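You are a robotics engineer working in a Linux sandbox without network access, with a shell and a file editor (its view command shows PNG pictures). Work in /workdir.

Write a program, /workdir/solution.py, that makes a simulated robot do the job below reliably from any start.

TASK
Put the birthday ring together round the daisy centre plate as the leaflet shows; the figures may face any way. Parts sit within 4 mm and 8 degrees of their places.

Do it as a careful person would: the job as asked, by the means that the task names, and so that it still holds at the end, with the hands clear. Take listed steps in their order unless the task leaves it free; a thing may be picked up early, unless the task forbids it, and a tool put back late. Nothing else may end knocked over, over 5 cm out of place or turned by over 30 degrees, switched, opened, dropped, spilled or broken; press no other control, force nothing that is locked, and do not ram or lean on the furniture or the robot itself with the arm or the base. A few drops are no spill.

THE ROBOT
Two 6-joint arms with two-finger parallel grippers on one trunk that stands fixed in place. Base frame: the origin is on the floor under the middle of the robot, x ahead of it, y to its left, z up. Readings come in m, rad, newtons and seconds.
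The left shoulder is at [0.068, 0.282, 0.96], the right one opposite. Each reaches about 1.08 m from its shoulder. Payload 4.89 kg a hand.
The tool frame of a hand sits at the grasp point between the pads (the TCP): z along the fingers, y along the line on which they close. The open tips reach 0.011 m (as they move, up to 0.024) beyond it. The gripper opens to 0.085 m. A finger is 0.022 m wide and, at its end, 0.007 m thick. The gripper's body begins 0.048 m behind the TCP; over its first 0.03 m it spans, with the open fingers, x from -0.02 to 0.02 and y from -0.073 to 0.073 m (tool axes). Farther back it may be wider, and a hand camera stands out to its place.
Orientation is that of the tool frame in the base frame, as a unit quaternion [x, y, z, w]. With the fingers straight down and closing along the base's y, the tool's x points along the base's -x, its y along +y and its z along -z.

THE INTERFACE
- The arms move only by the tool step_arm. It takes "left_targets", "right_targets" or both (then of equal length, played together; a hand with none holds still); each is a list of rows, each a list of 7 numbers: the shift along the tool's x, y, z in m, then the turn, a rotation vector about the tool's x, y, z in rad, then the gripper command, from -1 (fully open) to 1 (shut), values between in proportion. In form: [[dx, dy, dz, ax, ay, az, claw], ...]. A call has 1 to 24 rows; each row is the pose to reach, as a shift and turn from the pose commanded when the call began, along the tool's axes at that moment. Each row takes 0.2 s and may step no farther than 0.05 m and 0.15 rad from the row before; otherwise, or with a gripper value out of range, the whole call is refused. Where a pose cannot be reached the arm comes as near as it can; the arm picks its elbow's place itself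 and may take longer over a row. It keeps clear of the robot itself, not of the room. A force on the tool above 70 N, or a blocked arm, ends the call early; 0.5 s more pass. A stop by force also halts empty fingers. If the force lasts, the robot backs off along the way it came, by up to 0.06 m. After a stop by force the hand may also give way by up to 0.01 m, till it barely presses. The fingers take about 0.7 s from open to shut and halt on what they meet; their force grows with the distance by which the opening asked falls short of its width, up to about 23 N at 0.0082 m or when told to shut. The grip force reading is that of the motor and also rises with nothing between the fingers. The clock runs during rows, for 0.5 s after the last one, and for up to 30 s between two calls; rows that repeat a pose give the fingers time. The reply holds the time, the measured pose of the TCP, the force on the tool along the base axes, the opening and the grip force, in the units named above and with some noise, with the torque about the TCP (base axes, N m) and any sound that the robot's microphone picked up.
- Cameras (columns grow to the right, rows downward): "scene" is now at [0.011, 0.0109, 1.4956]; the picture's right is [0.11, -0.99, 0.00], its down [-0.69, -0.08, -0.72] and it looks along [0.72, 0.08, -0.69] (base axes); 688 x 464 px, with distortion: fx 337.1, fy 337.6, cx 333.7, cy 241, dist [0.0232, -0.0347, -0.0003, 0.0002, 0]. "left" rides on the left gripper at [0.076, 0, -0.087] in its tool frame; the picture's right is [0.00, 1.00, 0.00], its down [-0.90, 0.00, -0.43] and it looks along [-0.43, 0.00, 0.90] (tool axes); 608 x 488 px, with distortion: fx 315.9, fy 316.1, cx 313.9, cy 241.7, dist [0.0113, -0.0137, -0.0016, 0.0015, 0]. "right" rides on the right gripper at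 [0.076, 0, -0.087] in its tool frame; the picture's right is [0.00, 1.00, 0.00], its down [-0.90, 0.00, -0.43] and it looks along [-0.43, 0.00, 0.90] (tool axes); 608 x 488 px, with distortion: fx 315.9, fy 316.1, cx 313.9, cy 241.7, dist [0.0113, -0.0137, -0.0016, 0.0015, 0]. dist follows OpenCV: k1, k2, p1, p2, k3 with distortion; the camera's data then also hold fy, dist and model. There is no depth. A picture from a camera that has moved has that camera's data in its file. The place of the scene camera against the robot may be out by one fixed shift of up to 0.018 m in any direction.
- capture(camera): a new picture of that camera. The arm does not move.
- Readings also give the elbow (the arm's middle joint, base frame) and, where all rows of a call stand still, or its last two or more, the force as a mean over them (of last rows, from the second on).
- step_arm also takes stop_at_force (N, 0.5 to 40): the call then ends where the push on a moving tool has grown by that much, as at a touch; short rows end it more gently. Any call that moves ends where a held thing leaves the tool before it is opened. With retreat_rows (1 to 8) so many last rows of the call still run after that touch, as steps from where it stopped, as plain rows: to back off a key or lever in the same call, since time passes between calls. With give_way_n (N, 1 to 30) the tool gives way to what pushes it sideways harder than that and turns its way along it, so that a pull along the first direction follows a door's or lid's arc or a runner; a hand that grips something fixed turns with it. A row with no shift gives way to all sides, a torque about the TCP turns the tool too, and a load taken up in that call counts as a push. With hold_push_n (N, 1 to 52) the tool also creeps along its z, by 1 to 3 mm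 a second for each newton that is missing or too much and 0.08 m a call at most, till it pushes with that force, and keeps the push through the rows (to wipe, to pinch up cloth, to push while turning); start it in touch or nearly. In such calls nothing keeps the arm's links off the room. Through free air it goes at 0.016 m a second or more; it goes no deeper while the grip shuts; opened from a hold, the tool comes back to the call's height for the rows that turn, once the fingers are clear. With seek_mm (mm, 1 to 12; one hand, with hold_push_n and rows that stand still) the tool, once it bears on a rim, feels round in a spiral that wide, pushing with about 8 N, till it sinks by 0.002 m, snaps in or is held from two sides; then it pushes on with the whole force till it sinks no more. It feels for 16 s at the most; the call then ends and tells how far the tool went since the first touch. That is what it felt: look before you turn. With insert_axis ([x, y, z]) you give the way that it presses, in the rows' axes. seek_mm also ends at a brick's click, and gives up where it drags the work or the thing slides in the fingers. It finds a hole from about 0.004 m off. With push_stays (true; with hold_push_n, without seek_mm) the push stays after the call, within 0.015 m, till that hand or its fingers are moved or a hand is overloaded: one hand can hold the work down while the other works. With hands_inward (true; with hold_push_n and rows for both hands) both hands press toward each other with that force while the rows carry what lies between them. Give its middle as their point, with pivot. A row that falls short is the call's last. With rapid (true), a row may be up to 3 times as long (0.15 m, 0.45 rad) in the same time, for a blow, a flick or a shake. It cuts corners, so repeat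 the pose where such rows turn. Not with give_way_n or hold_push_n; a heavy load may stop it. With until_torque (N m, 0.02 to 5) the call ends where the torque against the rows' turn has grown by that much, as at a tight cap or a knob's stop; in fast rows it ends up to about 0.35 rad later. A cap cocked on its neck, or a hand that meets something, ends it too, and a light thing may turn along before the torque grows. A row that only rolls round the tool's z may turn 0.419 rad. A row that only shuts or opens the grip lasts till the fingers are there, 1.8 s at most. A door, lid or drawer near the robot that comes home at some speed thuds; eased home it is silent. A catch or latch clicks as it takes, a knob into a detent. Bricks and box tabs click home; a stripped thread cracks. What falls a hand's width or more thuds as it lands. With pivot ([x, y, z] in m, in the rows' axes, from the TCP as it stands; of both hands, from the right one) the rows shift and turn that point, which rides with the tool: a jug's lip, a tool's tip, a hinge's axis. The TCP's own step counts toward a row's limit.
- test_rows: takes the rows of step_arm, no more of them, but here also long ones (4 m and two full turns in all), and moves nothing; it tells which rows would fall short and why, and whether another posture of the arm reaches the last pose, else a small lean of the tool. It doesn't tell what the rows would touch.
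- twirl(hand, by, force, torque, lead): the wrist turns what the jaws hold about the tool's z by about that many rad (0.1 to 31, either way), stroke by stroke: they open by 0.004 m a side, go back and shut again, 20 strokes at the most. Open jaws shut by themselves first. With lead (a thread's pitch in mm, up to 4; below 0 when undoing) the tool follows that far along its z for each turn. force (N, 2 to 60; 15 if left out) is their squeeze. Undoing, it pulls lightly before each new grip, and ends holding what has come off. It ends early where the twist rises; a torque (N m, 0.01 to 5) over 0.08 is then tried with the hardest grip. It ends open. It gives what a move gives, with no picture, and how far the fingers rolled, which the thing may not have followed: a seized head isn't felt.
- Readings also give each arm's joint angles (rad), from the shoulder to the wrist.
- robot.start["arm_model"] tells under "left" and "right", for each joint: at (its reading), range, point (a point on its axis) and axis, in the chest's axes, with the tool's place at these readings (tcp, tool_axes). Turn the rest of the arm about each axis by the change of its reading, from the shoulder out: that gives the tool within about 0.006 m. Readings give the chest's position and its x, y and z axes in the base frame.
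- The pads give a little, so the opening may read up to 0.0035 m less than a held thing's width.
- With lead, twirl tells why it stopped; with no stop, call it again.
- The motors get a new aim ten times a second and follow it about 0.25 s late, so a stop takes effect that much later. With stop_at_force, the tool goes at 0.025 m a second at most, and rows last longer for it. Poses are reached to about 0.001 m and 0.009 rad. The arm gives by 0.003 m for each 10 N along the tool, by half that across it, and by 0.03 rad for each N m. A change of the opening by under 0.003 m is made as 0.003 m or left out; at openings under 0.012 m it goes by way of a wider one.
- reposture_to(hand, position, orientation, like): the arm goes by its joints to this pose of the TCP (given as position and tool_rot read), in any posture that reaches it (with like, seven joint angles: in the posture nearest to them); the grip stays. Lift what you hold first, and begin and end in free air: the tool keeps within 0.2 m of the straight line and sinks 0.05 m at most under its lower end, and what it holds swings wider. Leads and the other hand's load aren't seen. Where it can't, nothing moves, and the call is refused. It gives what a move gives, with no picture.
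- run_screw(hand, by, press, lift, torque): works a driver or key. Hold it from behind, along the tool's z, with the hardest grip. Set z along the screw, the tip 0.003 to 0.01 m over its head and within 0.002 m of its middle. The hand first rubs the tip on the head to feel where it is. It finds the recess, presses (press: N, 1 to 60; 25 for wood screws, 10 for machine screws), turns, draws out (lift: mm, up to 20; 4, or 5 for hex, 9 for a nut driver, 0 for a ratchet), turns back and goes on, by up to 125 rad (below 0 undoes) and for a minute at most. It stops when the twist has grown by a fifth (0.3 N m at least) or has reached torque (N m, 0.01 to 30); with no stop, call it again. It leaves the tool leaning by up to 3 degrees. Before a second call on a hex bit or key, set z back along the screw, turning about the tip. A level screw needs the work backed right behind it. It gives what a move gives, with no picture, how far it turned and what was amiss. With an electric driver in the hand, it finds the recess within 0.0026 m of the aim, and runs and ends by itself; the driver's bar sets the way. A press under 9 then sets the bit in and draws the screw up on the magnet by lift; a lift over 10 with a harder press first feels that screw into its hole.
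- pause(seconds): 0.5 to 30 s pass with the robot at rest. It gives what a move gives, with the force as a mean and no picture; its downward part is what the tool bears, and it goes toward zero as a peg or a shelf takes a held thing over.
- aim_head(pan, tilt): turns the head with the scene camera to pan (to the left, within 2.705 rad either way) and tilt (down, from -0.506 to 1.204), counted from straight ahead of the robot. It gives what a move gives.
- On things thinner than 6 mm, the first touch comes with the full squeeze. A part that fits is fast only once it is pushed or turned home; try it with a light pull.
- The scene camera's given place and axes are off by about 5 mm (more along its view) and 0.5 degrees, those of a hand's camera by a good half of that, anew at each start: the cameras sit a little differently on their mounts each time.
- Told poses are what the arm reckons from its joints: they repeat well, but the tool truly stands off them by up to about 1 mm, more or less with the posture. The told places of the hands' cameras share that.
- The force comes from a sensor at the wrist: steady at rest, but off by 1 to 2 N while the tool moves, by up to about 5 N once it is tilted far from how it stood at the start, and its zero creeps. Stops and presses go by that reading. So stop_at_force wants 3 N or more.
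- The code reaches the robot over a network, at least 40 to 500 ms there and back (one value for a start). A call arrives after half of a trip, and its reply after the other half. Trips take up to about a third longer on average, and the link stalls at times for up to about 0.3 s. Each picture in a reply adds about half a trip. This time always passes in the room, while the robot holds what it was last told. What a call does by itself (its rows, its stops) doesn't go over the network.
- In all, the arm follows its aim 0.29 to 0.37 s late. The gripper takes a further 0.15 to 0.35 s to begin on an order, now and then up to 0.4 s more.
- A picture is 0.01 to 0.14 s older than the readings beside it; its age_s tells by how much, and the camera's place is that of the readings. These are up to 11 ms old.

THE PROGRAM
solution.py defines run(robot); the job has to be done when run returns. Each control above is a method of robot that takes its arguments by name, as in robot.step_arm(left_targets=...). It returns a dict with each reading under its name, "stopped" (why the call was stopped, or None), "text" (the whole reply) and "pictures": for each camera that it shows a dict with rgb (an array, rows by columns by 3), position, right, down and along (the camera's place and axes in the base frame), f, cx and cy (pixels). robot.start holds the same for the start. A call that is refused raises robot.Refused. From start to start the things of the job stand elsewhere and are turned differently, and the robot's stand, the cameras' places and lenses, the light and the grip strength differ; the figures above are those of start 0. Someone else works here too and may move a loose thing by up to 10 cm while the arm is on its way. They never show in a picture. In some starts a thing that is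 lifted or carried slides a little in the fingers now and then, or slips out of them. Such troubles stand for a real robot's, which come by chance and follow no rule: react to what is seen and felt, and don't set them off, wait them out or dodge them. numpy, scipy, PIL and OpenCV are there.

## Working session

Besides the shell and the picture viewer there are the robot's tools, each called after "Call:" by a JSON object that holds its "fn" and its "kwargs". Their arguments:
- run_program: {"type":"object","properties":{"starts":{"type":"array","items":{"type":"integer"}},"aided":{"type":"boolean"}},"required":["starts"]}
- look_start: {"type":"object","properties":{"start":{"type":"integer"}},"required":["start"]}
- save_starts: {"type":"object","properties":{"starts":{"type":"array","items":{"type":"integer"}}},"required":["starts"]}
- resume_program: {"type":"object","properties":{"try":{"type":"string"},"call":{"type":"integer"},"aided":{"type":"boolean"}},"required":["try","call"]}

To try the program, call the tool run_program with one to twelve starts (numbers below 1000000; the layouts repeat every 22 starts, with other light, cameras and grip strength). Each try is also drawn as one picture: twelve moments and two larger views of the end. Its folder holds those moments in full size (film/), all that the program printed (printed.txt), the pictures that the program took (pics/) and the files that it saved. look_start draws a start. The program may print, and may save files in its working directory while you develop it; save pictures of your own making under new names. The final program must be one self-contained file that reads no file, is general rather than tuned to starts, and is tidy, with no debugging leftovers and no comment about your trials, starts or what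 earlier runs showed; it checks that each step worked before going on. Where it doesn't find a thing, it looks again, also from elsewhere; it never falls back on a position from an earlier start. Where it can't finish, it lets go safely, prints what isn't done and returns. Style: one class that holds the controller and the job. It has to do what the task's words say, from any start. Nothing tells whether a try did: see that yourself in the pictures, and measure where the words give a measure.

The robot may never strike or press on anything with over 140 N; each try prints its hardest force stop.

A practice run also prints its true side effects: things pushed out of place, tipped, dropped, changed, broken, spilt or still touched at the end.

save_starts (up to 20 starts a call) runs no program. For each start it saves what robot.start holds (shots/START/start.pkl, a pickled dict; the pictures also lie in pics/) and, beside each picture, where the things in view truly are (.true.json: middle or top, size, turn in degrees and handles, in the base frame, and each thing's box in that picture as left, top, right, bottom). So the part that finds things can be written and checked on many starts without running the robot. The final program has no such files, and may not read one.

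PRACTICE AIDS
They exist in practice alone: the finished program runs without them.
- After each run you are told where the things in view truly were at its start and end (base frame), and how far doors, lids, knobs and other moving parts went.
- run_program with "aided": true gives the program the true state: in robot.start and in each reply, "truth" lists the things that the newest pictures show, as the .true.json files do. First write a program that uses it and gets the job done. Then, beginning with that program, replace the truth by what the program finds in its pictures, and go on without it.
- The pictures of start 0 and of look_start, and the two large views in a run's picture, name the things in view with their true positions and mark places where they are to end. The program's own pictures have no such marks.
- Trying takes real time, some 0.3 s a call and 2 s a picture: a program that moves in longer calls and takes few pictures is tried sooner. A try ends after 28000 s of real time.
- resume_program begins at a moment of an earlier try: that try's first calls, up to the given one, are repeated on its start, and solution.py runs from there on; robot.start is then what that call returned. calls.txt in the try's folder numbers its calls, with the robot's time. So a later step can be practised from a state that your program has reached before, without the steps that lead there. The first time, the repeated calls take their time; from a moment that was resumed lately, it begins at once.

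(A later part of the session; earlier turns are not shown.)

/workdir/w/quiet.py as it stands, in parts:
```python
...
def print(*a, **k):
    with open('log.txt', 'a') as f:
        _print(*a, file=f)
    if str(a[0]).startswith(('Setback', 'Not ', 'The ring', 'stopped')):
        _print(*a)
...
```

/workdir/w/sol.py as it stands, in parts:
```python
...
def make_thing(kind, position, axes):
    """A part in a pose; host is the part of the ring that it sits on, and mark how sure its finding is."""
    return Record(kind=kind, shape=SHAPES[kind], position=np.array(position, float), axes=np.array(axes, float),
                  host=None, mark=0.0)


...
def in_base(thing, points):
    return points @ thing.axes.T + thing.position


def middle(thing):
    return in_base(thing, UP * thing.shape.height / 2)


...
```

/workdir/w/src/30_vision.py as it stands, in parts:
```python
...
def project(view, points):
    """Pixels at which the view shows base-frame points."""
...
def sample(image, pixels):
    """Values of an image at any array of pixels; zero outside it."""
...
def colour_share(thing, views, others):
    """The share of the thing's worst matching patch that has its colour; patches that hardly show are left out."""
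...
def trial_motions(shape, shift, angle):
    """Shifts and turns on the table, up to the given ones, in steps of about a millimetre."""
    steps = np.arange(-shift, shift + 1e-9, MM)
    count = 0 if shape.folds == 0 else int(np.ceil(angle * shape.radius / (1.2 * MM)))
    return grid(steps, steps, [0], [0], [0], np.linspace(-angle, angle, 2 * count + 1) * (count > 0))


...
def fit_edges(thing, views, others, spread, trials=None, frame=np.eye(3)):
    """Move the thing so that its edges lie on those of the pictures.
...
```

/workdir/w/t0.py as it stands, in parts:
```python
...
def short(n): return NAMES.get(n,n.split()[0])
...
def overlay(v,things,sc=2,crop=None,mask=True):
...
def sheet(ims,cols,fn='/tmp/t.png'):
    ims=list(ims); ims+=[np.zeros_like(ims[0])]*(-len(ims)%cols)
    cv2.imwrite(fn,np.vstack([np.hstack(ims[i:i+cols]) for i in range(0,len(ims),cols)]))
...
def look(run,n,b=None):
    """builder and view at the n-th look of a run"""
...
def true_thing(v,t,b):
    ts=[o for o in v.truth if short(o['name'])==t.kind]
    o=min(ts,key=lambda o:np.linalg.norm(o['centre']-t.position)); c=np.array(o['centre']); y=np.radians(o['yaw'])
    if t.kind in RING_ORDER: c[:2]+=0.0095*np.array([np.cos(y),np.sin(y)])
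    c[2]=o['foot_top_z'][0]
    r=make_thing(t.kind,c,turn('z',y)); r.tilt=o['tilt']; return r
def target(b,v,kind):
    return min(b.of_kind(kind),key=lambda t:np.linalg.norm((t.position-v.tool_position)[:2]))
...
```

```bash
cd /workdir/w; sed -n 331,420p src/60_class.py; sed -n 1,250p src/70_job.py
```

```text
            hand = HANDS[index // len(stances)]
            self.travel(hand, stances[index % len(stances)], FULL_OPENING)
            views.append(self.look(hand))
        return views

    def hunt(self, kind, views, hints):
        """Find a part that may have fallen: first in the views at hand, then for certain from close by."""
        trials = []
        for guess in self.leads(kind, views, hints):
            trials.append(self.search(guess, views))
            if trials[-1].mark > SURE:
                break
        places = np.reshape([middle(trial) for trial in trials], (-1, 3))
        doubts = np.array([-trial.mark if trial.mark > 0.15 else np.inf for trial in trials])
        findings = []
        for index in cheapest_apart(places, doubts, 0.02, 3):
            findings.append(self.search(trials[index], views + self.look_round(trials[index])))
            if findings[-1].mark > SURE:
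                break
        for thing in surest(findings):
            if thing.mark > LIKELY:
                if is_small(thing):
                    centre = middle(thing)
                    thing.axes = turn('z', heading(thing.axes)) if is_upright(thing) else leaning(*attitude(thing))
                    thing.position += centre - middle(thing)
                    thing.host = next((host for host in self.vacancies(kind) if sits(thing, host)), None)
                self.things.append(thing)
                return True
        return False

    def take_stock(self, views):
        """Find the table and every part anew."""
        table, before, self.things = self.table, self.things, []
        if not self.calibrated:
            work_area = (MAP[..., 0] > 0.55) & (MAP[..., 0] < 1.12) & (MAP[..., 1] > -0.45)
            before = [anchor for kind in ('rack', 'plate', *RING_ORDER)
                      for anchor in self.candidates(kind, views, work_area, 1)]
            self.calibrate(views, before)
            table.front, table.left, table.leaflets = find_table(views, table.z)
        near_misses = [trial for kind in KIT for trial in self.seek(kind, views, before) if trial.mark > 0.4]
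        for kind in self.unseen():
            while kind in self.unseen():
                hints = [thing for thing in near_misses + before if thing.kind == kind and not any(
                    np.linalg.norm(middle(other) - middle(thing)) < 0.008 for other in self.of_kind(kind))]
                if not self.hunt(kind, views, [hint if hint.host else self.settle(hint) for hint in hints]):
                    break
        self.read_ring()
        if not self.unseen():
            self.note_clutter(views)

    def note_clutter(self, views):
        """Map what else lies on the table."""
        table = self.table
        clouds = [in_base(thing, cloud) for thing in self.things for cloud in thing.shape.corners]
        for view in views:
            view.free = view.free * ~silhouette(view, clouds, 3)
        stray = (colour_map(views, 'tinted', table.z) > 0.6) & table_top(table)
        stray &= distance_to(height_map(self.things, table.z) > 0) > 0.008
        table.clutter = ndimage.binary_opening(stray, np.ones((4, 4)))

    def survey(self):
        """Look over the table with both hands, each time from somewhat different places, until all is found."""
        for _ in range(3):
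            views = []
            for hand in HANDS:
                for stance in SURVEY[hand]:
                    shift = self.random.uniform(-1, 1, 5) * (0.025, 0.04, 0, 0.25, 0) - (0.025, 0, 0, 0, 0)
                    self.travel(hand, stance + shift * (self.surveys > 0), FULL_OPENING)
                    views.append(self.look(hand))
            self.surveys += 1
            self.take_stock(views)
            if not self.unseen():
                return

    def unseen(self):
        return [kind for kind, count in KIT.items() if len(self.of_kind(kind)) < count]

    def confirm(self, thing, view, reach):
        """Fit a known thing to a close view, within the reach of its place; False if the view does not bear it out."""
        trial, others = make_thing(thing.kind, thing.position, thing.axes), [t for t in self.things if t is not thing]
        motions = trial_motions(thing.shape, reach, 0.2 if is_small(thing) else 0.06)
        share, count = fit_edges(trial, [view], others, (0.003, 0.003, 0.0004, 0, 0, 0.1), motions)
        if count < 20 or share < (0.45 if colour_share(trial, [view], others) > 0.3 else 0.75):
            return False
        thing.position, thing.axes = trial.position, trial.axes
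        return True

    # --------------------------------------------------------------------------------- the ring

    def of_kind(self, kind):
        return [thing for thing in self.things if thing.kind == kind]

    def hosts(self, kind):
        """The parts of the ring, as far as it is built, that take a part of this kind."""
        return [thing for thing in self.things
                if thing.kind in TAKEN_BY.get(kind, ()) and (thing.host or thing.kind == 'plate')]

    def vacancies(self, kind):
        return [host for host in self.hosts(kind) if not any(thing.host is host for thing in self.of_kind(kind))]

    def loose(self):
        return [thing for thing in self.standing() if not thing.host and thing.kind not in ('plate', 'rack')]

    def read_ring(self):
        """Turn the plate's frame so that its x points at the yellow piece's place, and note the pieces that are in."""
        pieces = [thing for thing in self.things if thing.kind in RING_ORDER]
        for plate in self.of_kind('plate'):
            plate.axes = max(quarter_turns(plate), key=lambda frame: sum(sits(piece, frame) for piece in pieces)).axes
            for piece in pieces:
                piece.host = plate if sits(piece, plate) else None

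    def is_in(self, kind):
        return sum(bool(thing.host) for thing in self.of_kind(kind)) == KIT[kind]

    def next_step(self):
        """The kinds of part in the leaflet's first step that is not done."""
        for kinds in STEPS:
            open_kinds = [kind for kind in kinds if not self.is_in(kind)]
            if open_kinds:
                return open_kinds
        return []

    # --------------------------------------------------------------------------------- choosing

    def plan(self, thing, starts, goals, host=None, absent=(), grips=None):
        """The cheapest hand and grip to move the part, for each pair of a start and a goal."""
        at_start = make_field(self.standing(thing, *absent), self.table)
        at_goal = make_field(self.standing(thing, host, *absent), self.table) if host else at_start
        if self.load:
            hands, grips, taking = [self.load.hand], [grip_of(self.load)], np.zeros((1, len(starts), 1))
        else:
            hands, grips = HANDS, grips or grips_on(starts[0])
            taking = np.array([grip_costs(at_start, hand, starts, grips) for hand in hands])
            taking += [grip.cost for grip in grips]
            usable = np.flatnonzero(np.isfinite(taking).any((0, 1))).tolist() or [0]
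            grips, taking = [grips[i] for i in usable], taking[..., usable]
        costs = taking[:, :, None] + np.array([grip_costs(at_goal, hand, goals, grips) for hand in hands])[:, None]
        costs = np.moveaxis(costs, 0, 2).reshape(len(starts), len(goals), -1)
        return [[Record(thing=thing, goal=goal, host=host, cost=row[best], hand=hands[best // len(grips)],
                        grip=grips[best % len(grips)])
                 for goal, row, best in zip(goals, block, block.argmin(1))] for block in costs]

    def goals(self, kind, host):
        place = seat(kind, host)
        return [place] if kind in RING_ORDER else all_turns(kind, place.position)

    def direct(self, thing, host, absent=()):
        return cheapest(self.plan(thing, [thing], self.goals(thing.kind, host), host, absent)[0])

    def free_places(self, thing, axes=np.eye(3), clear_of=()):
        """Lists of poses at free places, away from the ring and the given poses; the handiest place comes first."""
        taken = (height_map(self.standing(thing), self.table.z) > 0) | self.table.clutter
        if clear_of:
            taken |= distance_to(height_map(clear_of, self.table.z) > 0) < 0.04
        for plate in self.of_kind('plate'):
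            taken |= np.linalg.norm(MAP - plate.position[:2], axis=-1) < RING_OUTER * MM + 0.012
        room = distance_to(taken | ~table_top(self.table))
        cells, spare = MAP[::4, ::4].reshape(-1, 2), room[::4, ::4].ravel()
        small = is_small(thing)
        costs = (np.linalg.norm(cells - (0.76, 0.05), axis=1) + 0.4 * np.linalg.norm(cells - thing.position[:2], axis=1)
                 - 5 * np.minimum(spare, 0.05 if small and is_upright(thing) else 0.08))
        costs[spare < (0.028 if small else 0.04)] = np.inf
        for cell in cells[cheapest_apart(cells, costs, 0.04 if small else 0.02, 30)]:
            poses = [pose for pose in all_turns(thing.kind, (*cell, self.table.z), axes)
                     if footprint_room(room, pose) > 0.008]
            if poses:
                yield poses

    def detour(self, thing, host, absent=(), places=None, grips=None):
        """The best move to a free place from which the part can go on: to its host, or to a lesser lean."""
        best = Record(cost=np.inf)
        if not self.load and not np.isfinite(self.plan(thing, [thing], [thing], None, absent, grips)[0][0].cost):
            return best
        for tried, poses in enumerate(places or self.free_places(thing)):
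            moves = self.plan(thing, [thing], poses, None, absent, grips)[0]
            still_lying = is_small(thing) and not is_upright(poses[0])
            if (host or still_lying and not self.load) and np.isfinite(cheapest(moves).cost):
                goals = (self.goals(thing.kind, host) if host
                         else next(self.free_places(thing, next_rest(poses[0])), poses))
                for move, onward in zip(moves, self.plan(thing, poses, goals, host, absent)):
                    move.cost = 2.5 + 0.3 * move.cost + cheapest(onward).cost
            best = cheapest([best, *moves])
            if best.cost < 3 + (0.3 if is_upright(thing) else 2) * tried:
                break
        return best

    def put_aside(self, thing, clear_of=(), absent=()):
        """A move to a free place, where the part is to stand or, if it cannot yet, to lie handier."""
        ways = [(np.eye(3), None)]
        if is_small(thing) and not is_upright(thing):
            ways += [(next_rest(thing), None), (thing.axes, None), (thing.axes, loose_grips(thing))]
        elif thing.kind in RING_ORDER and not is_upright(thing):
            ways += [(thing.axes, propped_grips(thing))]
        for axes, grips in ways:
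            move = self.detour(thing, None, absent, self.free_places(thing, axes, clear_of), grips)
            if np.isfinite(move.cost):
                break
        return move

    def in_the_way(self, thing, poses):
        """Loose things that lie where the part is to go."""
        distance = distance_to(height_map(poses, self.table.z) > 0)
        return [other for other in self.loose() if other is not thing and footprint_room(distance, other) < 0.007]

    def along_table(self, thing, goal, hooks=None):
        """The move that draws the part along the table to the goal, or one that clears its way."""
        way = [make_thing(thing.kind, place, thing.axes) for place in np.linspace(thing.position, goal.position, 4)[1:]]
        fixed = [other for other in self.standing(thing) if other.host or other.kind in ('plate', 'rack')]
        if footprint_room(distance_to(height_map(fixed, self.table.z) > 0), goal) < 0.004:
            return Record(cost=np.inf)
        for blocker in self.in_the_way(thing, way):
            return self.put_aside(blocker, way)
        return self.plan(thing, [thing], [goal], grips=hooks)[0][0]

    def draw_nearer(self, piece):
        """A move that brings a piece within reach of a grip, or nearer to that."""
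        moves = [Record(cost=np.inf)]
        for bearing in np.radians([0, 24, -24, 180, 156, 204]):
            behind = piece.axes @ turn('z', bearing)[:, 0]
            for length in (0.04, 0.08) if behind[0] > 0.5 else ():
                goal = make_thing(piece.kind, piece.position - length * behind, piece.axes)
                moves.append(self.along_table(piece, goal, hooks_at(bearing)))
                moves[-1].cost += min(self.holding_cost(piece, goal), 12) + abs(np.sin(bearing))
        return cheapest(moves)

    def holding_cost(self, thing, pose, host=None, absent=()):
        """How awkward it is at best to hold the part in this pose."""
        return self.plan(thing, [pose], [pose], host, absent)[0][0].cost

    def options(self, pairs):
        """Moves that further a step with these pairs of a part and a host, the most fitting first."""
        on_a_piece = self.table.z + (RING_HEIGHT - 3) * MM
        fallen = [thing for thing in self.loose() if not is_upright(thing) or thing.position[2] > on_a_piece]
        for thing in fallen:
            yield self.put_aside(thing)
        pairs = [(thing, host) for thing, host in pairs if is_upright(thing)]
        pieces = [thing for thing, _ in pairs if thing.kind in RING_ORDER]
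        for piece in pieces:
            if not np.isfinite(self.holding_cost(piece, piece, absent=self.loose())):
                yield self.draw_nearer(piece)
        moves = [self.direct(thing, host) for thing, host in pairs
                 if not self.in_the_way(thing, [seat(thing.kind, host)])]
        moves.sort(key=lambda move: move.cost)
        for move in moves if pieces else ():
            if move.cost > EASY:
                yield cheapest([move, self.detour(move.thing, move.host)])
        best_for_place = {(move.thing.kind, id(move.host)): move for move in reversed(moves)}
        yield from sorted((move for move in best_for_place.values() if move.cost <= EASY), key=lambda move: -move.cost)
        for move in () if pieces else moves:
            yield cheapest([move, self.detour(move.thing, move.host)])
        for thing, host in pairs:
            place = seat(thing.kind, host)
            for blocker in self.in_the_way(thing, [place]) or self.hindering(thing, host):
                yield self.put_aside(blocker, [thing, place])
        for piece in pieces:
            yield self.draw_nearer(piece)
        for thing in fallen:
            for blocker in self.hindering(thing, None):
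                yield self.put_aside(blocker, [thing])

    def choose_move(self, kinds):
        """The next move of the step: a part into the ring if that goes well, else one that prepares for it."""
        pairs = [(thing, host) for kind in kinds for host in self.vacancies(kind)
                 for thing in self.loose() if thing.kind == kind]
        for move in self.options(pairs):
            if np.isfinite(move.cost):
                return move
        raise RuntimeError('the ' + ' or the '.join(kinds) + (' cannot be reached' if pairs else ' is not found'))

    def hindering(self, thing, host):
        """The fewest loose things nearby without which the part could be put on the host, or else be stood up."""
        ends = [thing, seat(thing.kind, host)] if host else [thing]
        near = sorted((other for other in self.loose() if other is not thing), key=lambda other: min(
            np.linalg.norm(other.position - end.position) for end in ends) - other.shape.radius)[:4]
        for group in [[other] for other in near] + [near]:
            move = self.direct(thing, host, group) if host else self.put_aside(thing, absent=group)
            if np.isfinite(move.cost) or host and np.isfinite(self.detour(thing, host, group).cost):
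                return group
        return []

    def ring_cost(self, plate):
        """How awkward it is to put the four pieces round a plate in this pose."""
        small = [thing for thing in self.loose() if thing.kind not in RING_ORDER]
        cost = 0
        for index, kinds in enumerate(PIECE_STEPS):
            later = [kind for step in PIECE_STEPS[index + 1:] for kind in step]
            absent = small + [thing for thing in self.things
                              if thing.kind not in (*later, 'rack') and not is_small(thing)]
            for piece in [piece for kind in kinds for piece in self.of_kind(kind)]:
                place = seat(piece.kind, plate)
                by_detour = 6 + self.holding_cost(piece, place, plate, absent)
                blockers = self.in_the_way(piece, [place])
                cost += min(self.direct(piece, plate, absent).cost, by_detour, 20)
                cost += sum(6 if other.kind in later else other.kind in kinds for other in blockers)
        return cost

    def plate_move(self, plate):
        """A short move of the plate to where the ring has more room, if it lacks that; else None."""
        places = plate.position + grid(*[np.arange(-10, 11) * 0.004] * 2, [0])
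        shifts = np.linalg.norm(places - plate.position, axis=1)
        flat = (height_map(self.of_kind('rack'), self.table.z) > 0) | self.table.clutter
        off_table, far = ~table_top(self.table), MAP[..., 0] > 1.0
        crowding = np.maximum(places[:, 0] - 0.895, 0)
        for mask, gap, weight in ((flat, 0.009, 4), (off_table & ~far, 0.002, 2), (off_table & far, 0.03, 1)):
            crowding += weight * np.maximum(RING_OUTER * MM + gap - sample(distance_to(mask), cells_of(places)), 0)
        worthwhile = (shifts < 0.042) & (crowding < crowding[shifts.argmin()] - 0.014)
        for place in places[cheapest_apart(places, np.where(worthwhile, crowding + 0.2 * shifts, np.inf), 0.01, 6)]:
            move = self.along_table(plate, make_thing('plate', place, plate.axes))
            if np.isfinite(move.cost):
                return move
        return None

    def make_room(self, plate):
        """Shift the plate a little if the ring would not fit where it lies, and choose the yellow piece's tenon."""
        for _ in range(5):
            move = self.plate_move(plate)
            if move:
                self.carry(move)
            if not move or move.thing is plate:
                break
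        plate.axes = min(quarter_turns(plate), key=self.ring_cost).axes

    # --------------------------------------------------------------------------------- handling

    def look_down(self, hand, thing, stance, opening):
        """Hold the open hand over the part in this stance and find the part in the picture."""
        for extra in (0.0, 0.05):
            lift = top(thing) + 0.035 - stance[2] + finger_tip(opening)
            if extra:
                self.glide(hand, [raised(self.stance(hand), extra)])
            else:
                self.travel(hand, raised(stance, lift), opening)
            if self.confirm(thing, self.look(hand), 0.006):
                return
        raise RuntimeError(f'the {thing.kind} is not where it was')

    def reach(self, hand, thing, grip):
```

```bash
cd /workdir/w; sed -n 251,460p src/70_job.py; cat t0.py ed.py dbg.py quiet.py
```

```text
        """Bring the open fingers down to the part."""
        self.look_down(hand, thing, grip_stance(thing, grip), grip.width + 2 * FINGER_GAP)
        stance = unwound(hand, grip_stance(thing, grip))
        self.glide(hand, [raised(stance, top(thing) + 0.012 + finger_tip(grip.width) - stance[2])])
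        if self.feel_down(hand, stance, 0.005) > 0.003:
            raise RuntimeError(f'the fingers met something at the {thing.kind}')

    def grasp(self, hand, thing, grip):
        self.set_opening(hand, 0)
        opening = self.reading[hand + '_opening']
        if not -grip.slack < opening - grip.width < 0.003:
            self.set_opening(hand, grip.width + 2 * FINGER_GAP)
            raise RuntimeError(f'the fingers did not close on the {thing.kind}')
        position, axes = self.pose(hand)
        held = grip.axes.T @ (grip.centre - grip.position)
        held[[0, 2]] = ((in_base(thing, grip.centre) - position) @ axes)[[0, 2]]
        self.load = Record(hand=hand, thing=thing, width=min(grip.width, opening + MM), axes=grip.axes.T,
                           position=held - grip.axes.T @ grip.centre, sag=0.0, mark=0.0)
        if not is_small(thing) and is_upright(thing):
            self.load.mark = self.check_load(self.look(hand))
            if self.load.mark < 0.5:
                self.load = None
                self.set_opening(hand, grip.width + 2 * FINGER_GAP)
                raise RuntimeError(f'the {thing.kind} is not in the fingers as it should be')

    def draw_inland(self):
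        """Bring a small load in from near the table's edges, so that it is not raised where it could be lost."""
        hand, here = self.load.hand, self.stance(self.load.hand)
        inland = distance_to(~table_top(self.table) | (MAP[..., 0] > 1.1))
        shifts = grid(np.arange(-8, 9) * 0.015, np.arange(-8, 9) * 0.015, [0.006, 0.021, 0.03], [0], [0])
        gains = np.minimum(sample(inland, cells_of(middle(self.load.thing) + shifts[:, :3])), 0.13)
        gains = gains - gains[len(shifts) // 2] - 0.15 * np.linalg.norm(shifts[:, :2], axis=1) - shifts[:, 2]
        field = make_field(self.standing(), self.table)
        for shift in shifts[np.argsort(-gains)[:np.sum(gains > 0.005)]]:
            way = np.linspace(raised(here, shift[2]), here + shift, 24)
            if self.passable(hand, way, field).all():
                self.glide(hand, way[:1])
                self.glide(hand, way[1:])
                return

    def load_stance(self, goal):
        """The stance that brings the held part to the goal."""
        load = self.load
        stance = stance_of(goal.position, goal.axes @ load.axes.T)
        stance[:3] -= tool_axes(stance) @ load.position
        return unwound(load.hand, stance)

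    def check_load(self, view):
        """See how the part really sits in the fingers: it may have slid down and, if it is large, tipped as well."""
        load = self.load
        slid, tipped = (make_thing(load.thing.kind, load.thing.position, load.thing.axes) for _ in range(2))
        frame = turn('z', stance_of(view.tool_position, view.tool_axes)[3])
        downs = np.arange(-20, 1) * 0.5 * MM
        motions = grid([0], [0], downs, [0], [0], [0])
        slid.mark, _ = fit_edges(slid, [view], [], (0.0003, 0.0003, 0.0005, 0.002, 0.005, 0.005), motions, frame)
        if not is_small(tipped):
            motions = grid(np.arange(-12, 13) * 0.5 * MM, [0], downs + MM, [0], np.arange(-12, 13) * 0.01, [0])
            tipped.mark, _ = fit_edges(tipped, [view], [], (0.002, 0.0003, 0.002, 0.002, 0.05, 0.02), motions, frame)
        thing = tipped if tipped.mark > slid.mark + 0.1 else slid
        load.sag += (middle(load.thing) - middle(thing))[2]
        load.position, load.axes = (thing.position - view.tool_position) @ view.tool_axes, view.tool_axes.T @ thing.axes
        self.track_load()
        return thing.mark

    def follow_host(self, host, view, reach):
        """Find the host in the view, and take it that what sits on it has moved with it; False if it is not found."""
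        position, axes = host.position, host.axes
        found = self.confirm(host, view, reach)
        change = host.axes @ axes.T
        for thing in self.things:
            if rests_on(thing, host):
                thing.position, thing.axes = host.position + change @ (thing.position - position), change @ thing.axes
        return found

    def put(self, goal, host):
        """Lower the held part onto its host or the table; where it catches on a rim, try a little to the side."""
        hand, thing = self.load.hand, self.load.thing
        rim = host.position[2] + host.shape.height - goal.position[2] if host else 0.004
        for aside in ((0, 0), *circle(0.6 * MM, count=3)):
            self.travel(hand, raised(self.load_stance(goal), rim + 0.022))
            view = self.look(hand)
            if self.check_load(view) < 0.65 * self.load.mark and host:
                raise RuntimeError(f'the {thing.kind} has shifted too far in the fingers')
            if host:
                if not self.follow_host(host, view, 0.006):
                    raise RuntimeError(f'the {host.kind} is not where it was')
                place = seat(thing.kind, host)
                goal = place if thing.kind in RING_ORDER else make_thing(thing.kind, place.position, goal.axes)
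            stance = self.load_stance(goal) + (*aside, 0, 0, 0)
            self.glide(hand, [raised(stance, rim + 0.009)])
            sag = max(self.load.sag, 0)
            short = self.feel_down(hand, raised(stance, -2 * MM - sag if is_upright(goal) else MM), 0.002)
            if short < (min(rim - 0.003, sag + 0.008) if host else sag + 0.012):
                self.release(goal, host)
                return
            if not host:
                self.table.clutter |= height_map([goal], self.table.z) > 0
                break
        raise RuntimeError(f'the {thing.kind} does not go down')

    def slide(self, goal):
        """Draw the held part along the table to the goal."""
        self.feel_down(self.load.hand, raised(self.load_stance(goal), 0.5 * MM), 0.004)
        self.release(goal, None)

    def pull(self, move):
        """Draw the part toward its goal with the finger tips behind it, and see where it has got to."""
        stance = grip_stance(move.goal, move.grip)
        self.feel_down(move.hand, stance, 0.004)
        self.feel_down(move.hand, stance + np.r_[0.005 * unit(move.thing.position - move.goal.position), 0, 0], 0.004)
        move.thing.position = move.goal.position
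        self.survey()

    def release(self, goal, host):
        """Let go, rise, and see that the part stays where it was put."""
        hand, thing, opening = self.load.hand, self.load.thing, self.load.width + 2 * FINGER_GAP
        self.load = None
        self.set_opening(hand, opening)
        thing.position[2] = goal.position[2]
        thing.axes = turn('z', heading(thing.axes @ goal.axes.T)) @ goal.axes
        stance = self.stance(hand)
        self.glide(hand, [raised(stance, top(thing) + 0.035 - stance[2] + finger_tip(opening))])
        if not is_upright(thing):
            self.survey()
            return
        view = self.look(hand)
        if host:
            self.follow_host(host, view, 0.002)
        if not self.confirm(thing, view, 0.002 if host else 0.006) or host and not sits(thing, host):
            raise RuntimeError(f'the {thing.kind} did not stay where it was put')
        thing.host, self.handled = host, None

    def carry(self, move):
        self.handled = move.thing
        self.reach(move.hand, move.thing, move.grip)
        if not move.grip.width:
            self.pull(move)
            return
        self.grasp(move.hand, move.thing, move.grip)
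        if move.thing.kind == 'plate':
            self.slide(move.goal)
            return
        if is_small(move.thing):
            self.draw_inland()
        self.put(move.goal, move.host)

    def set_down(self):
        """Put the held part on a free place."""
        move = self.put_aside(self.load.thing)
        if not np.isfinite(move.cost):
            raise RuntimeError(f'there is no free place for the {self.load.thing.kind}')
        self.put(move.goal, None)

    def withdraw(self, hand):
        """Lower what the hand still holds until it rests, let go, and draw the hand back."""
        if self.load and self.load.hand == hand:
            drop = in_base(self.load.thing, self.load.thing.shape.points)[:, 2].min() - self.table.z
            self.feel_down(hand, raised(self.stance(hand), -drop), 0.004)
            opening, self.load = self.load.width + 2 * FINGER_GAP, None
            self.set_opening(hand, opening)
        self.park(hand)

    # --------------------------------------------------------------------------------- the whole

    def build(self):
        """Work through the leaflet's steps."""
        if not any(thing.host for thing in self.things):
            self.make_room(*self.of_kind('plate'))
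        detours = 0
        while self.next_step() and not self.unseen():
            if detours == MOST_DETOURS:
                raise RuntimeError('the work makes no headway')
            move = self.choose_move(self.next_step())
            self.carry(move)
            detours = 0 if move.host else detours + 1

    def attempt(self, action, *arguments):
        """Carry out the action; False if it met with trouble."""
        try:
            action(*arguments)
        except (RuntimeError, self.robot.Refused) as trouble:
            print('Setback:', trouble)
            return False
        return True

    def run(self):
        """Survey and build by turns, until a survey finds the ring complete or nothing more can be done."""
        setbacks = record = 0
        while setbacks < MOST_SETBACKS:
            if (not self.load or self.attempt(self.set_down)) and self.attempt(self.survey):
                if self.unseen() or not self.next_step():
                    break
                self.attempt(self.build)
            placed = sum(bool(thing.host) for thing in self.things)
            setbacks, record = 0 if placed > record else setbacks + 1, max(placed, record)
        for hand in sorted(HANDS, key=lambda hand: not (self.load and self.load.hand == hand)):
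            self.attempt(self.withdraw, hand)
        if self.unseen():
            print('Not found:', ', '.join(self.unseen()))
        left = [kind for kinds in STEPS for kind in kinds if not self.is_in(kind)]
        print('Not put in: ' + ', '.join(left) if left else 'The ring is complete.')


def run(robot):
    RingBuilder(robot).run()
import sys,pickle,json,time; sys.path.insert(0,'/workdir/w')
from sol import *
np.set_printoptions(precision=2,suppress=True,linewidth=170)
NAMES={'daisy centre plate':'plate','brass candle holder':'holder','cream candle':'candle'}
def short(n): return NAMES.get(n,n.split()[0])
def truth(s):
    out=[]
    for f in ('scene','left','right'):
        for t in json.load(open(f'/workdir/shots/{s}/pics/000_{f}.true.json'))['things']:
            k=short(t['name']); c=np.array(t['centre']); y=np.radians(t['yaw'])
            if k not in SHAPES: continue
            if k in RING_ORDER: c[:2]+=0.0095*np.array([np.cos(y),np.sin(y)])
            c[2]=t['foot_top_z'][0]
            if not any(o.kind==k and np.linalg.norm(o.position-c)<.005 for o in out): out.append(make_thing(k,c,turn('z',y)))
    return out
def views(b,s):
    vs=[]
    for h in HANDS:
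        for k in range(5):
            d=pickle.load(open(f'/workdir/w/sv{s}/s_{h}{k}.pkl','rb')); vs.append(b.make_view(h,d['pic'],d['last']))
    return vs
def overlay(v,things,sc=2,crop=None,mask=True):
    im=v.rgb[...,::-1].astype(np.uint8).copy()
    if mask:
        e=cv2.morphologyEx(v.free.astype(np.uint8),cv2.MORPH_GRADIENT,np.ones((2,2),np.uint8))>0; im[e]=(255,255,0)
    lo=np.zeros(2,int)
    if crop is not None:
        c,r=crop; lo=np.round(project(v,c)).astype(int)-r
        im=cv2.warpAffine(im,np.float32([[1,0,-lo[0]],[0,1,-lo[1]]]),(2*r,2*r))
    im=cv2.resize(im,None,fx=sc,fy=sc,interpolation=cv2.INTER_CUBIC)
    for t in things:
        sc_=scan_edges(t,v,[o for o in things if o is not t],3)
        if not len(sc_.points): continue
        off,ok=nearest_edges(sc_,0,1.5); ok&=abs(off)<0.9
        for p,o in zip(project(v,sc_.points),ok): cv2.circle(im,tuple(int(round(q*16)) for q in (p-lo+.5)*sc-.5),16,(255,0,0) if o else (255,0,255),-1,cv2.LINE_AA,4)
    return im
def sheet(ims,cols,fn='/tmp/t.png'):
    ims=list(ims); ims+=[np.zeros_like(ims[0])]*(-len(ims)%cols)
    cv2.imwrite(fn,np.vstack([np.hstack(ims[i:i+cols]) for i in range(0,len(ims),cols)]))
def err(t,tr):
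    c=[o for o in tr if o.kind==t.kind]
    if not c: return None
    o=min(c,key=lambda o:np.linalg.norm(o.position-t.position)); f=max(t.shape.folds,1)
    return np.r_[(t.position-o.position)*1000, np.degrees(wrap(f*(heading(t.axes)-heading(o.axes)))/f)*(t.shape.folds>0)]
def old_world(s):
    b=RingBuilder(None); b.mount,b.table,an,nud=pickle.load(open(f'/workdir/w/cal{s}.pkl','rb')); b.calibrated=True
    vs=views(b,s)
    for v,n in zip(vs,nud): v.nudge=n; b.aim(v)
    return b,vs,[make_thing(*a) for a in an]
def probes(shape):
    h=int(shape.radius/CELL)+2; m=section(shape,np.eye(3),shape.level,h)>0.99
    m=cv2.erode(m.astype(np.uint8),np.ones((3,3) if shape.radius>.02 else (1,1),np.uint8))>0
    ij=np.argwhere(m); return np.c_[(ij-h)*CELL,np.full(len(ij),shape.level)]
def view_of(b,f):
    d=pickle.load(open(f,'rb')); pic=d['pic']
    h=min(HANDS,key=lambda h:np.linalg.norm(np.array(d['last'][h+'_position'])-pic['position']))
    return b.make_view(h,pic,d['last'])

def builder(s):
    l=pickle.load(open(f'/workdir/w/sv{s}/s_left0.pkl','rb'))['last']
    return RingBuilder(Record(start=l,Refused=KeyError))

import glob
FILTER=lambda im,hand: im
def look(run,n,b=None):
    """builder and view at the n-th look of a run"""
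    run,=glob.glob('/workdir/runs/%03d_*'%run) if isinstance(run,int) else glob.glob('/workdir/runs/'+run)
    f=glob.glob(run+'/**/look%03d.pkl'%n,recursive=True)[0]; d=pickle.load(open(f,'rb'))
    pic=dict(d['pic'],rgb=FILTER(cv2.imdecode(d['pic']['png'],1),d['hand']))
    if b is None:
        b=RingBuilder(Record(start=d['reading'],Refused=KeyError))
        b.mount=d['mount']; b.calibrated=d['calibrated']; b.table=Record(**d['table']); b.table.clutter=np.unpackbits(b.table.clutter)[:MAP[...,0].size].reshape(MAP.shape[:2])>0
        b.things=[make_thing(*t[:3]) for t in d['things']]
        for t,r in zip(b.things,d['things']): t.host=None if r[3] is None else b.things[r[3]]
        if d['load']: b.load=Record(**dict(d['load'],thing=b.things[d['load']['thing']]))
    v=b.make_view(d['hand'],pic,d['reading']); v.why=d['why']; v.truth=d['reading'].get('truth')
    return b,v
def true_thing(v,t,b):
    ts=[o for o in v.truth if short(o['name'])==t.kind]
    o=min(ts,key=lambda o:np.linalg.norm(o['centre']-t.position)); c=np.array(o['centre']); y=np.radians(o['yaw'])
    if t.kind in RING_ORDER: c[:2]+=0.0095*np.array([np.cos(y),np.sin(y)])
    c[2]=o['foot_top_z'][0]
    r=make_thing(t.kind,c,turn('z',y)); r.tilt=o['tilt']; return r
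def target(b,v,kind):
    return min(b.of_kind(kind),key=lambda t:np.linalg.norm((t.position-v.tool_position)[:2]))
def restock(run,n):
    """repeat the survey that begins at look n"""
    b,v=look(run,n); vs=[]
    while len(vs)<13:
        vs.append(look(run,n+len(vs),b)[1]); assert vs[-1].why=='survey'
    return b,vs
def stock(b): return 'unseen %s '%b.unseen()+' '.join('%s%s%d'%(t.kind[:2],'*'*bool(t.host),t.mark*100) for t in b.things)
def surveys(run):
    r,=glob.glob('/workdir/runs/'+run); ns=[int(f[-7:-4]) for f in sorted(glob.glob(r+'/look*.pkl')) if pickle.load(open(f,'rb'))['why']=='survey']
    return ns[::13]
def sub(f,a,b):
    import glob
    f,=glob.glob('/workdir/w/src/'+f+'*')
    s=open(f).read(); assert s.count(a)==1,(f,a,s.count(a)); open(f,'w').write(s.replace(a,b))
def cut(f,a,b,new):
    """replace from marker a up to (not including) marker b"""
    import glob
    f,=glob.glob('/workdir/w/src/'+f+'*')
    s=open(f).read(); assert s.count(a)==1,(f,a,s.count(a)); i=s.index(a); j=s.index(b,i+1) if b else len(s)
    open(f,'w').write(s[:i]+new+s[j:])


# ======================================================================= debugging wrapper
import pickle, time, traceback
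np.set_printoptions(precision=1, suppress=True, linewidth=200)
NAMES = {'daisy centre plate': 'plate', 'brass candle holder': 'holder', 'cream candle': 'candle'}


class Debug(RingBuilder):
    looks = 0
    truth = []
    seen = {}

    def say(self, *a):
        print('%6.1f' % self.reading['clock'], *a)

    def look(self, hand):
        if self.looks > MOST_LOOKS:
            raise SystemExit
        view = super().look(hand)
        self.looks += 1
        self.truth = self.reading.get('truth') or []
        self.truth = self.truth.get('things', []) if isinstance(self.truth, dict) else self.truth
        self.seen.update({(t['name'], tuple(t['centre'])): t for t in self.truth if t.get('tilt', 0) > 4})
        pic = {k: v for k, v in self.reading['pictures'][hand].items() if k != 'rgb'}
        pic['png'] = cv2.imencode('.png', np.asarray(self.reading['pictures'][hand]['rgb'], np.uint8))[1]
        reading = {k: v for k, v in self.reading.items() if k != 'pictures'}
        ix = lambda t: next((i for i, o in enumerate(self.things) if o is t), None)
        things = [(t.kind, t.position.copy(), t.axes.copy(), ix(t.host)) for t in self.things]
        load = self.load and {**vars(self.load), 'thing': ix(self.load.thing)}
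        table = {**vars(self.table), 'clutter': np.packbits(self.table.clutter)}
        import sys
        with open('look%03d.pkl' % self.looks, 'wb') as f:
            pickle.dump(dict(hand=hand, pic=pic, reading=reading, things=things, load=load, mount=self.mount, table=table,
                             calibrated=self.calibrated, why=sys._getframe(1).f_code.co_name), f)
        return view

    def off(self, thing):
        best = None
        for t in self.truth:
            kind = NAMES.get(t['name'], t['name'].split()[0])
            if kind == thing.kind:
                mid = {'holder': 12, 'candle': 35, 'fir': 31, 'heart': 24, 'daisy': 26.5, 'ladybird': 29.5, 'plate': 10}.get(kind, 10)
                c = in_base(thing, np.array([-9.5 * (kind in RING_ORDER), 0, mid]) * MM)
                f = max(thing.shape.folds, 1)
                e = np.r_[(c - t['centre']) * 1000, np.degrees(wrap(f * (heading(thing.axes) - np.radians(t.get('yaw', 0)))) / f) * (thing.shape.folds > 0)]
                if best is None or np.linalg.norm(e[:3]) < np.linalg.norm(best[:3]):
                    best, tilt = e, t.get('tilt')
        return '' if best is None else 'err %s tilt %s' % (best, tilt)

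    def take_stock(self, views):
        super().take_stock(views)
        self.say('stock z %.4f' % self.table.z, 'unseen', self.unseen(), ' '.join('%s%s%d' % (t.kind[:2], '*' * bool(t.host), t.mark * 100) for t in self.things))
        for t in self.seen.values():
            self.say('  TRUE', t['name'], t['centre'], 'yaw', t['yaw'], 'tilt', t['tilt'], t['foot_top_z'])
        self.seen = {}
        if STOP_UNSEEN and self.unseen():
            raise SystemExit

    def search(self, guess, views):
        t = super().search(guess, views)
        if len(views) > 13:
            self.say('  #%d close' % self.looks, t.kind, len(views) - 13, '%.2f -> %.2f' % (guess.mark, t.mark), middle(t) * 1000, np.degrees(attitude(t)), self.off(t))
        return t

    def carry(self, move):
        self.say('MOVE', move.thing.kind, move.hand, 'to', move.host.kind if move.host else 'table', 'cost %.1f' % move.cost,
                 move.thing.position[:2] * 1000, move.goal.position[:2] * 1000, np.degrees(grip_stance(move.thing, move.grip)[3:]), np.degrees(grip_stance(move.goal, move.grip)[3:]),
                 *([] if is_upright(move.thing) else ['LEAN %.0f->%.0f w%.0f' % (*np.degrees([attitude(move.thing)[1], attitude(move.goal)[1]]), move.grip.width * 1000)]))
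        super().carry(move)

    def confirm(self, thing, view, *a, **k):
        before = thing.position.copy()
        ok = super().confirm(thing, view, *a, **k)
        self.say('  #%d confirm' % self.looks, thing.kind, ok, getattr(self, 'last_fit', ''), 'moved', (thing.position - before) * 1000, self.off(thing))
        return ok

    def check_load(self, view):
        p, a = self.load.position.copy(), self.load.axes.copy()
        r = super().check_load(view)
        if self.load:
            self.say('  #%d load' % self.looks, r, 'moved', (self.load.position - p) * 1000, np.degrees(Rotation.from_matrix(self.load.axes @ a.T).as_rotvec()), self.off(self.load.thing), 'open %.1f' % (self.reading[self.load.hand + '_opening'] * 1000))
        return r

    def track_load(self):
        load = self.load
        try:
            super().track_load()
        except RuntimeError:
            self.say('  SLIP', load.thing.kind, 'from', load.thing.position * 1000, 'tcp rise %.1f' % ((self.pose(load.hand)[0][2] - self.grasp_z) * 1000), self.reading['stopped'])
            raise

    def grasp(self, hand, thing, grip):
        self.grasp_z = self.pose(hand)[0][2]
        super().grasp(hand, thing, grip)

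    def survey(self):
        self.seen = {}
        super().survey()

    def feel_down(self, hand, stance, step):
        r = super().feel_down(hand, stance, step)
        self.say('  feel %.1f' % (r * 1000), (self.pose(hand)[0] - stance[:3])[:2] * 1000, 'stop' if self.reading['stopped'] else '', np.array(self.reading[hand + '_wrist_force']))
        return r


_fit = fit_edges
def fit_edges(*a, **k):
    r = _fit(*a, **k)
    Debug.last_fit = '%.2f/%d' % r[:2]
    return r


MOST_LOOKS = 220
STOP_UNSEEN = False


def run(robot):
    try:
        Debug(robot).run()
    except SystemExit:
        print('stopped for study')

_print = print
def print(*a, **k):
    with open('log.txt', 'a') as f:
        _print(*a, file=f)
    if str(a[0]).startswith(('Setback', 'Not ', 'The ring', 'stopped')):
        _print(*a)
MOST_LOOKS = 170
```

```bash
cd /workdir/w; cat > w1.py <<'E'
from t0 import *
ims=[]
for n in (66,67,87,88):
    b,v=look('033_start234',n)
    t=target(b,v,'fir')
    others=[o for o in b.things if o is not t]
    tr=make_thing(t.kind,t.position,t.axes)
    share,count=fit_edges(tr,[v],others,(0.003,0.003,0.0004,0,0,0.1),trial_motions(t.shape,0.006,0.2))
    print(n,v.why,v.hand,share,count,colour_share(tr,[v],others),(tr.position-t.position)*1000, t.position, true_thing(v,t,b).position if any(short(o['name'])=='fir' for o in v.truth) else None)
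    px=project(v,in_base(tr,tr.shape.patches['green'].probes))
    print('  hsv',[np.percentile(sample(c.astype(np.float32),px),[10,50,90]) for c in v.hsv], np.median(sample(v.rgb,px),0))
    ims.append(overlay(v,[tr],4,(middle(tr),60)))
    ims.append(overlay(v,[],4,(middle(tr),60)))
sheet(ims,4,'a.png')
E
python w1.py
```

```text
66 look_down right 0.4806201550387597 129 0.0 [0.51 0.36 0.17] [ 1.04 -0.25  0.74] [ 1.04 -0.25  0.74]
  hsv [array([106.  , 110.24, 112.99]), array([0.57, 0.63, 0.67]), array([0.04, 0.07, 0.1 ])] [ 4.45 10.42  3.22]
67 look_down right 0.5 126 0.0 [0.18 0.15 0.08] [ 1.04 -0.25  0.74] [ 1.04 -0.25  0.74]
  hsv [array([108.87, 113.13, 116.3 ]), array([0.58, 0.65, 0.68]), array([0.05, 0.07, 0.1 ])] [ 4.   10.72  3.07]
87 look_down right 0.5 128 0.0 [0.71 0.07 0.14] [ 1.04 -0.25  0.74] None
  hsv [array([106.59, 110.29, 114.97]), array([0.58, 0.63, 0.68]), array([0.05, 0.06, 0.1 ])] [4.08 9.62 3.14]
88 look_down right 0.5 126 0.0 [0.34 0.26 0.1 ] [ 1.04 -0.25  0.74] None
  hsv [array([110.78, 113.55, 115.67]), array([0.58, 0.64, 0.69]), array([0.06, 0.07, 0.11])] [ 4.5  11.64  3.64]
```

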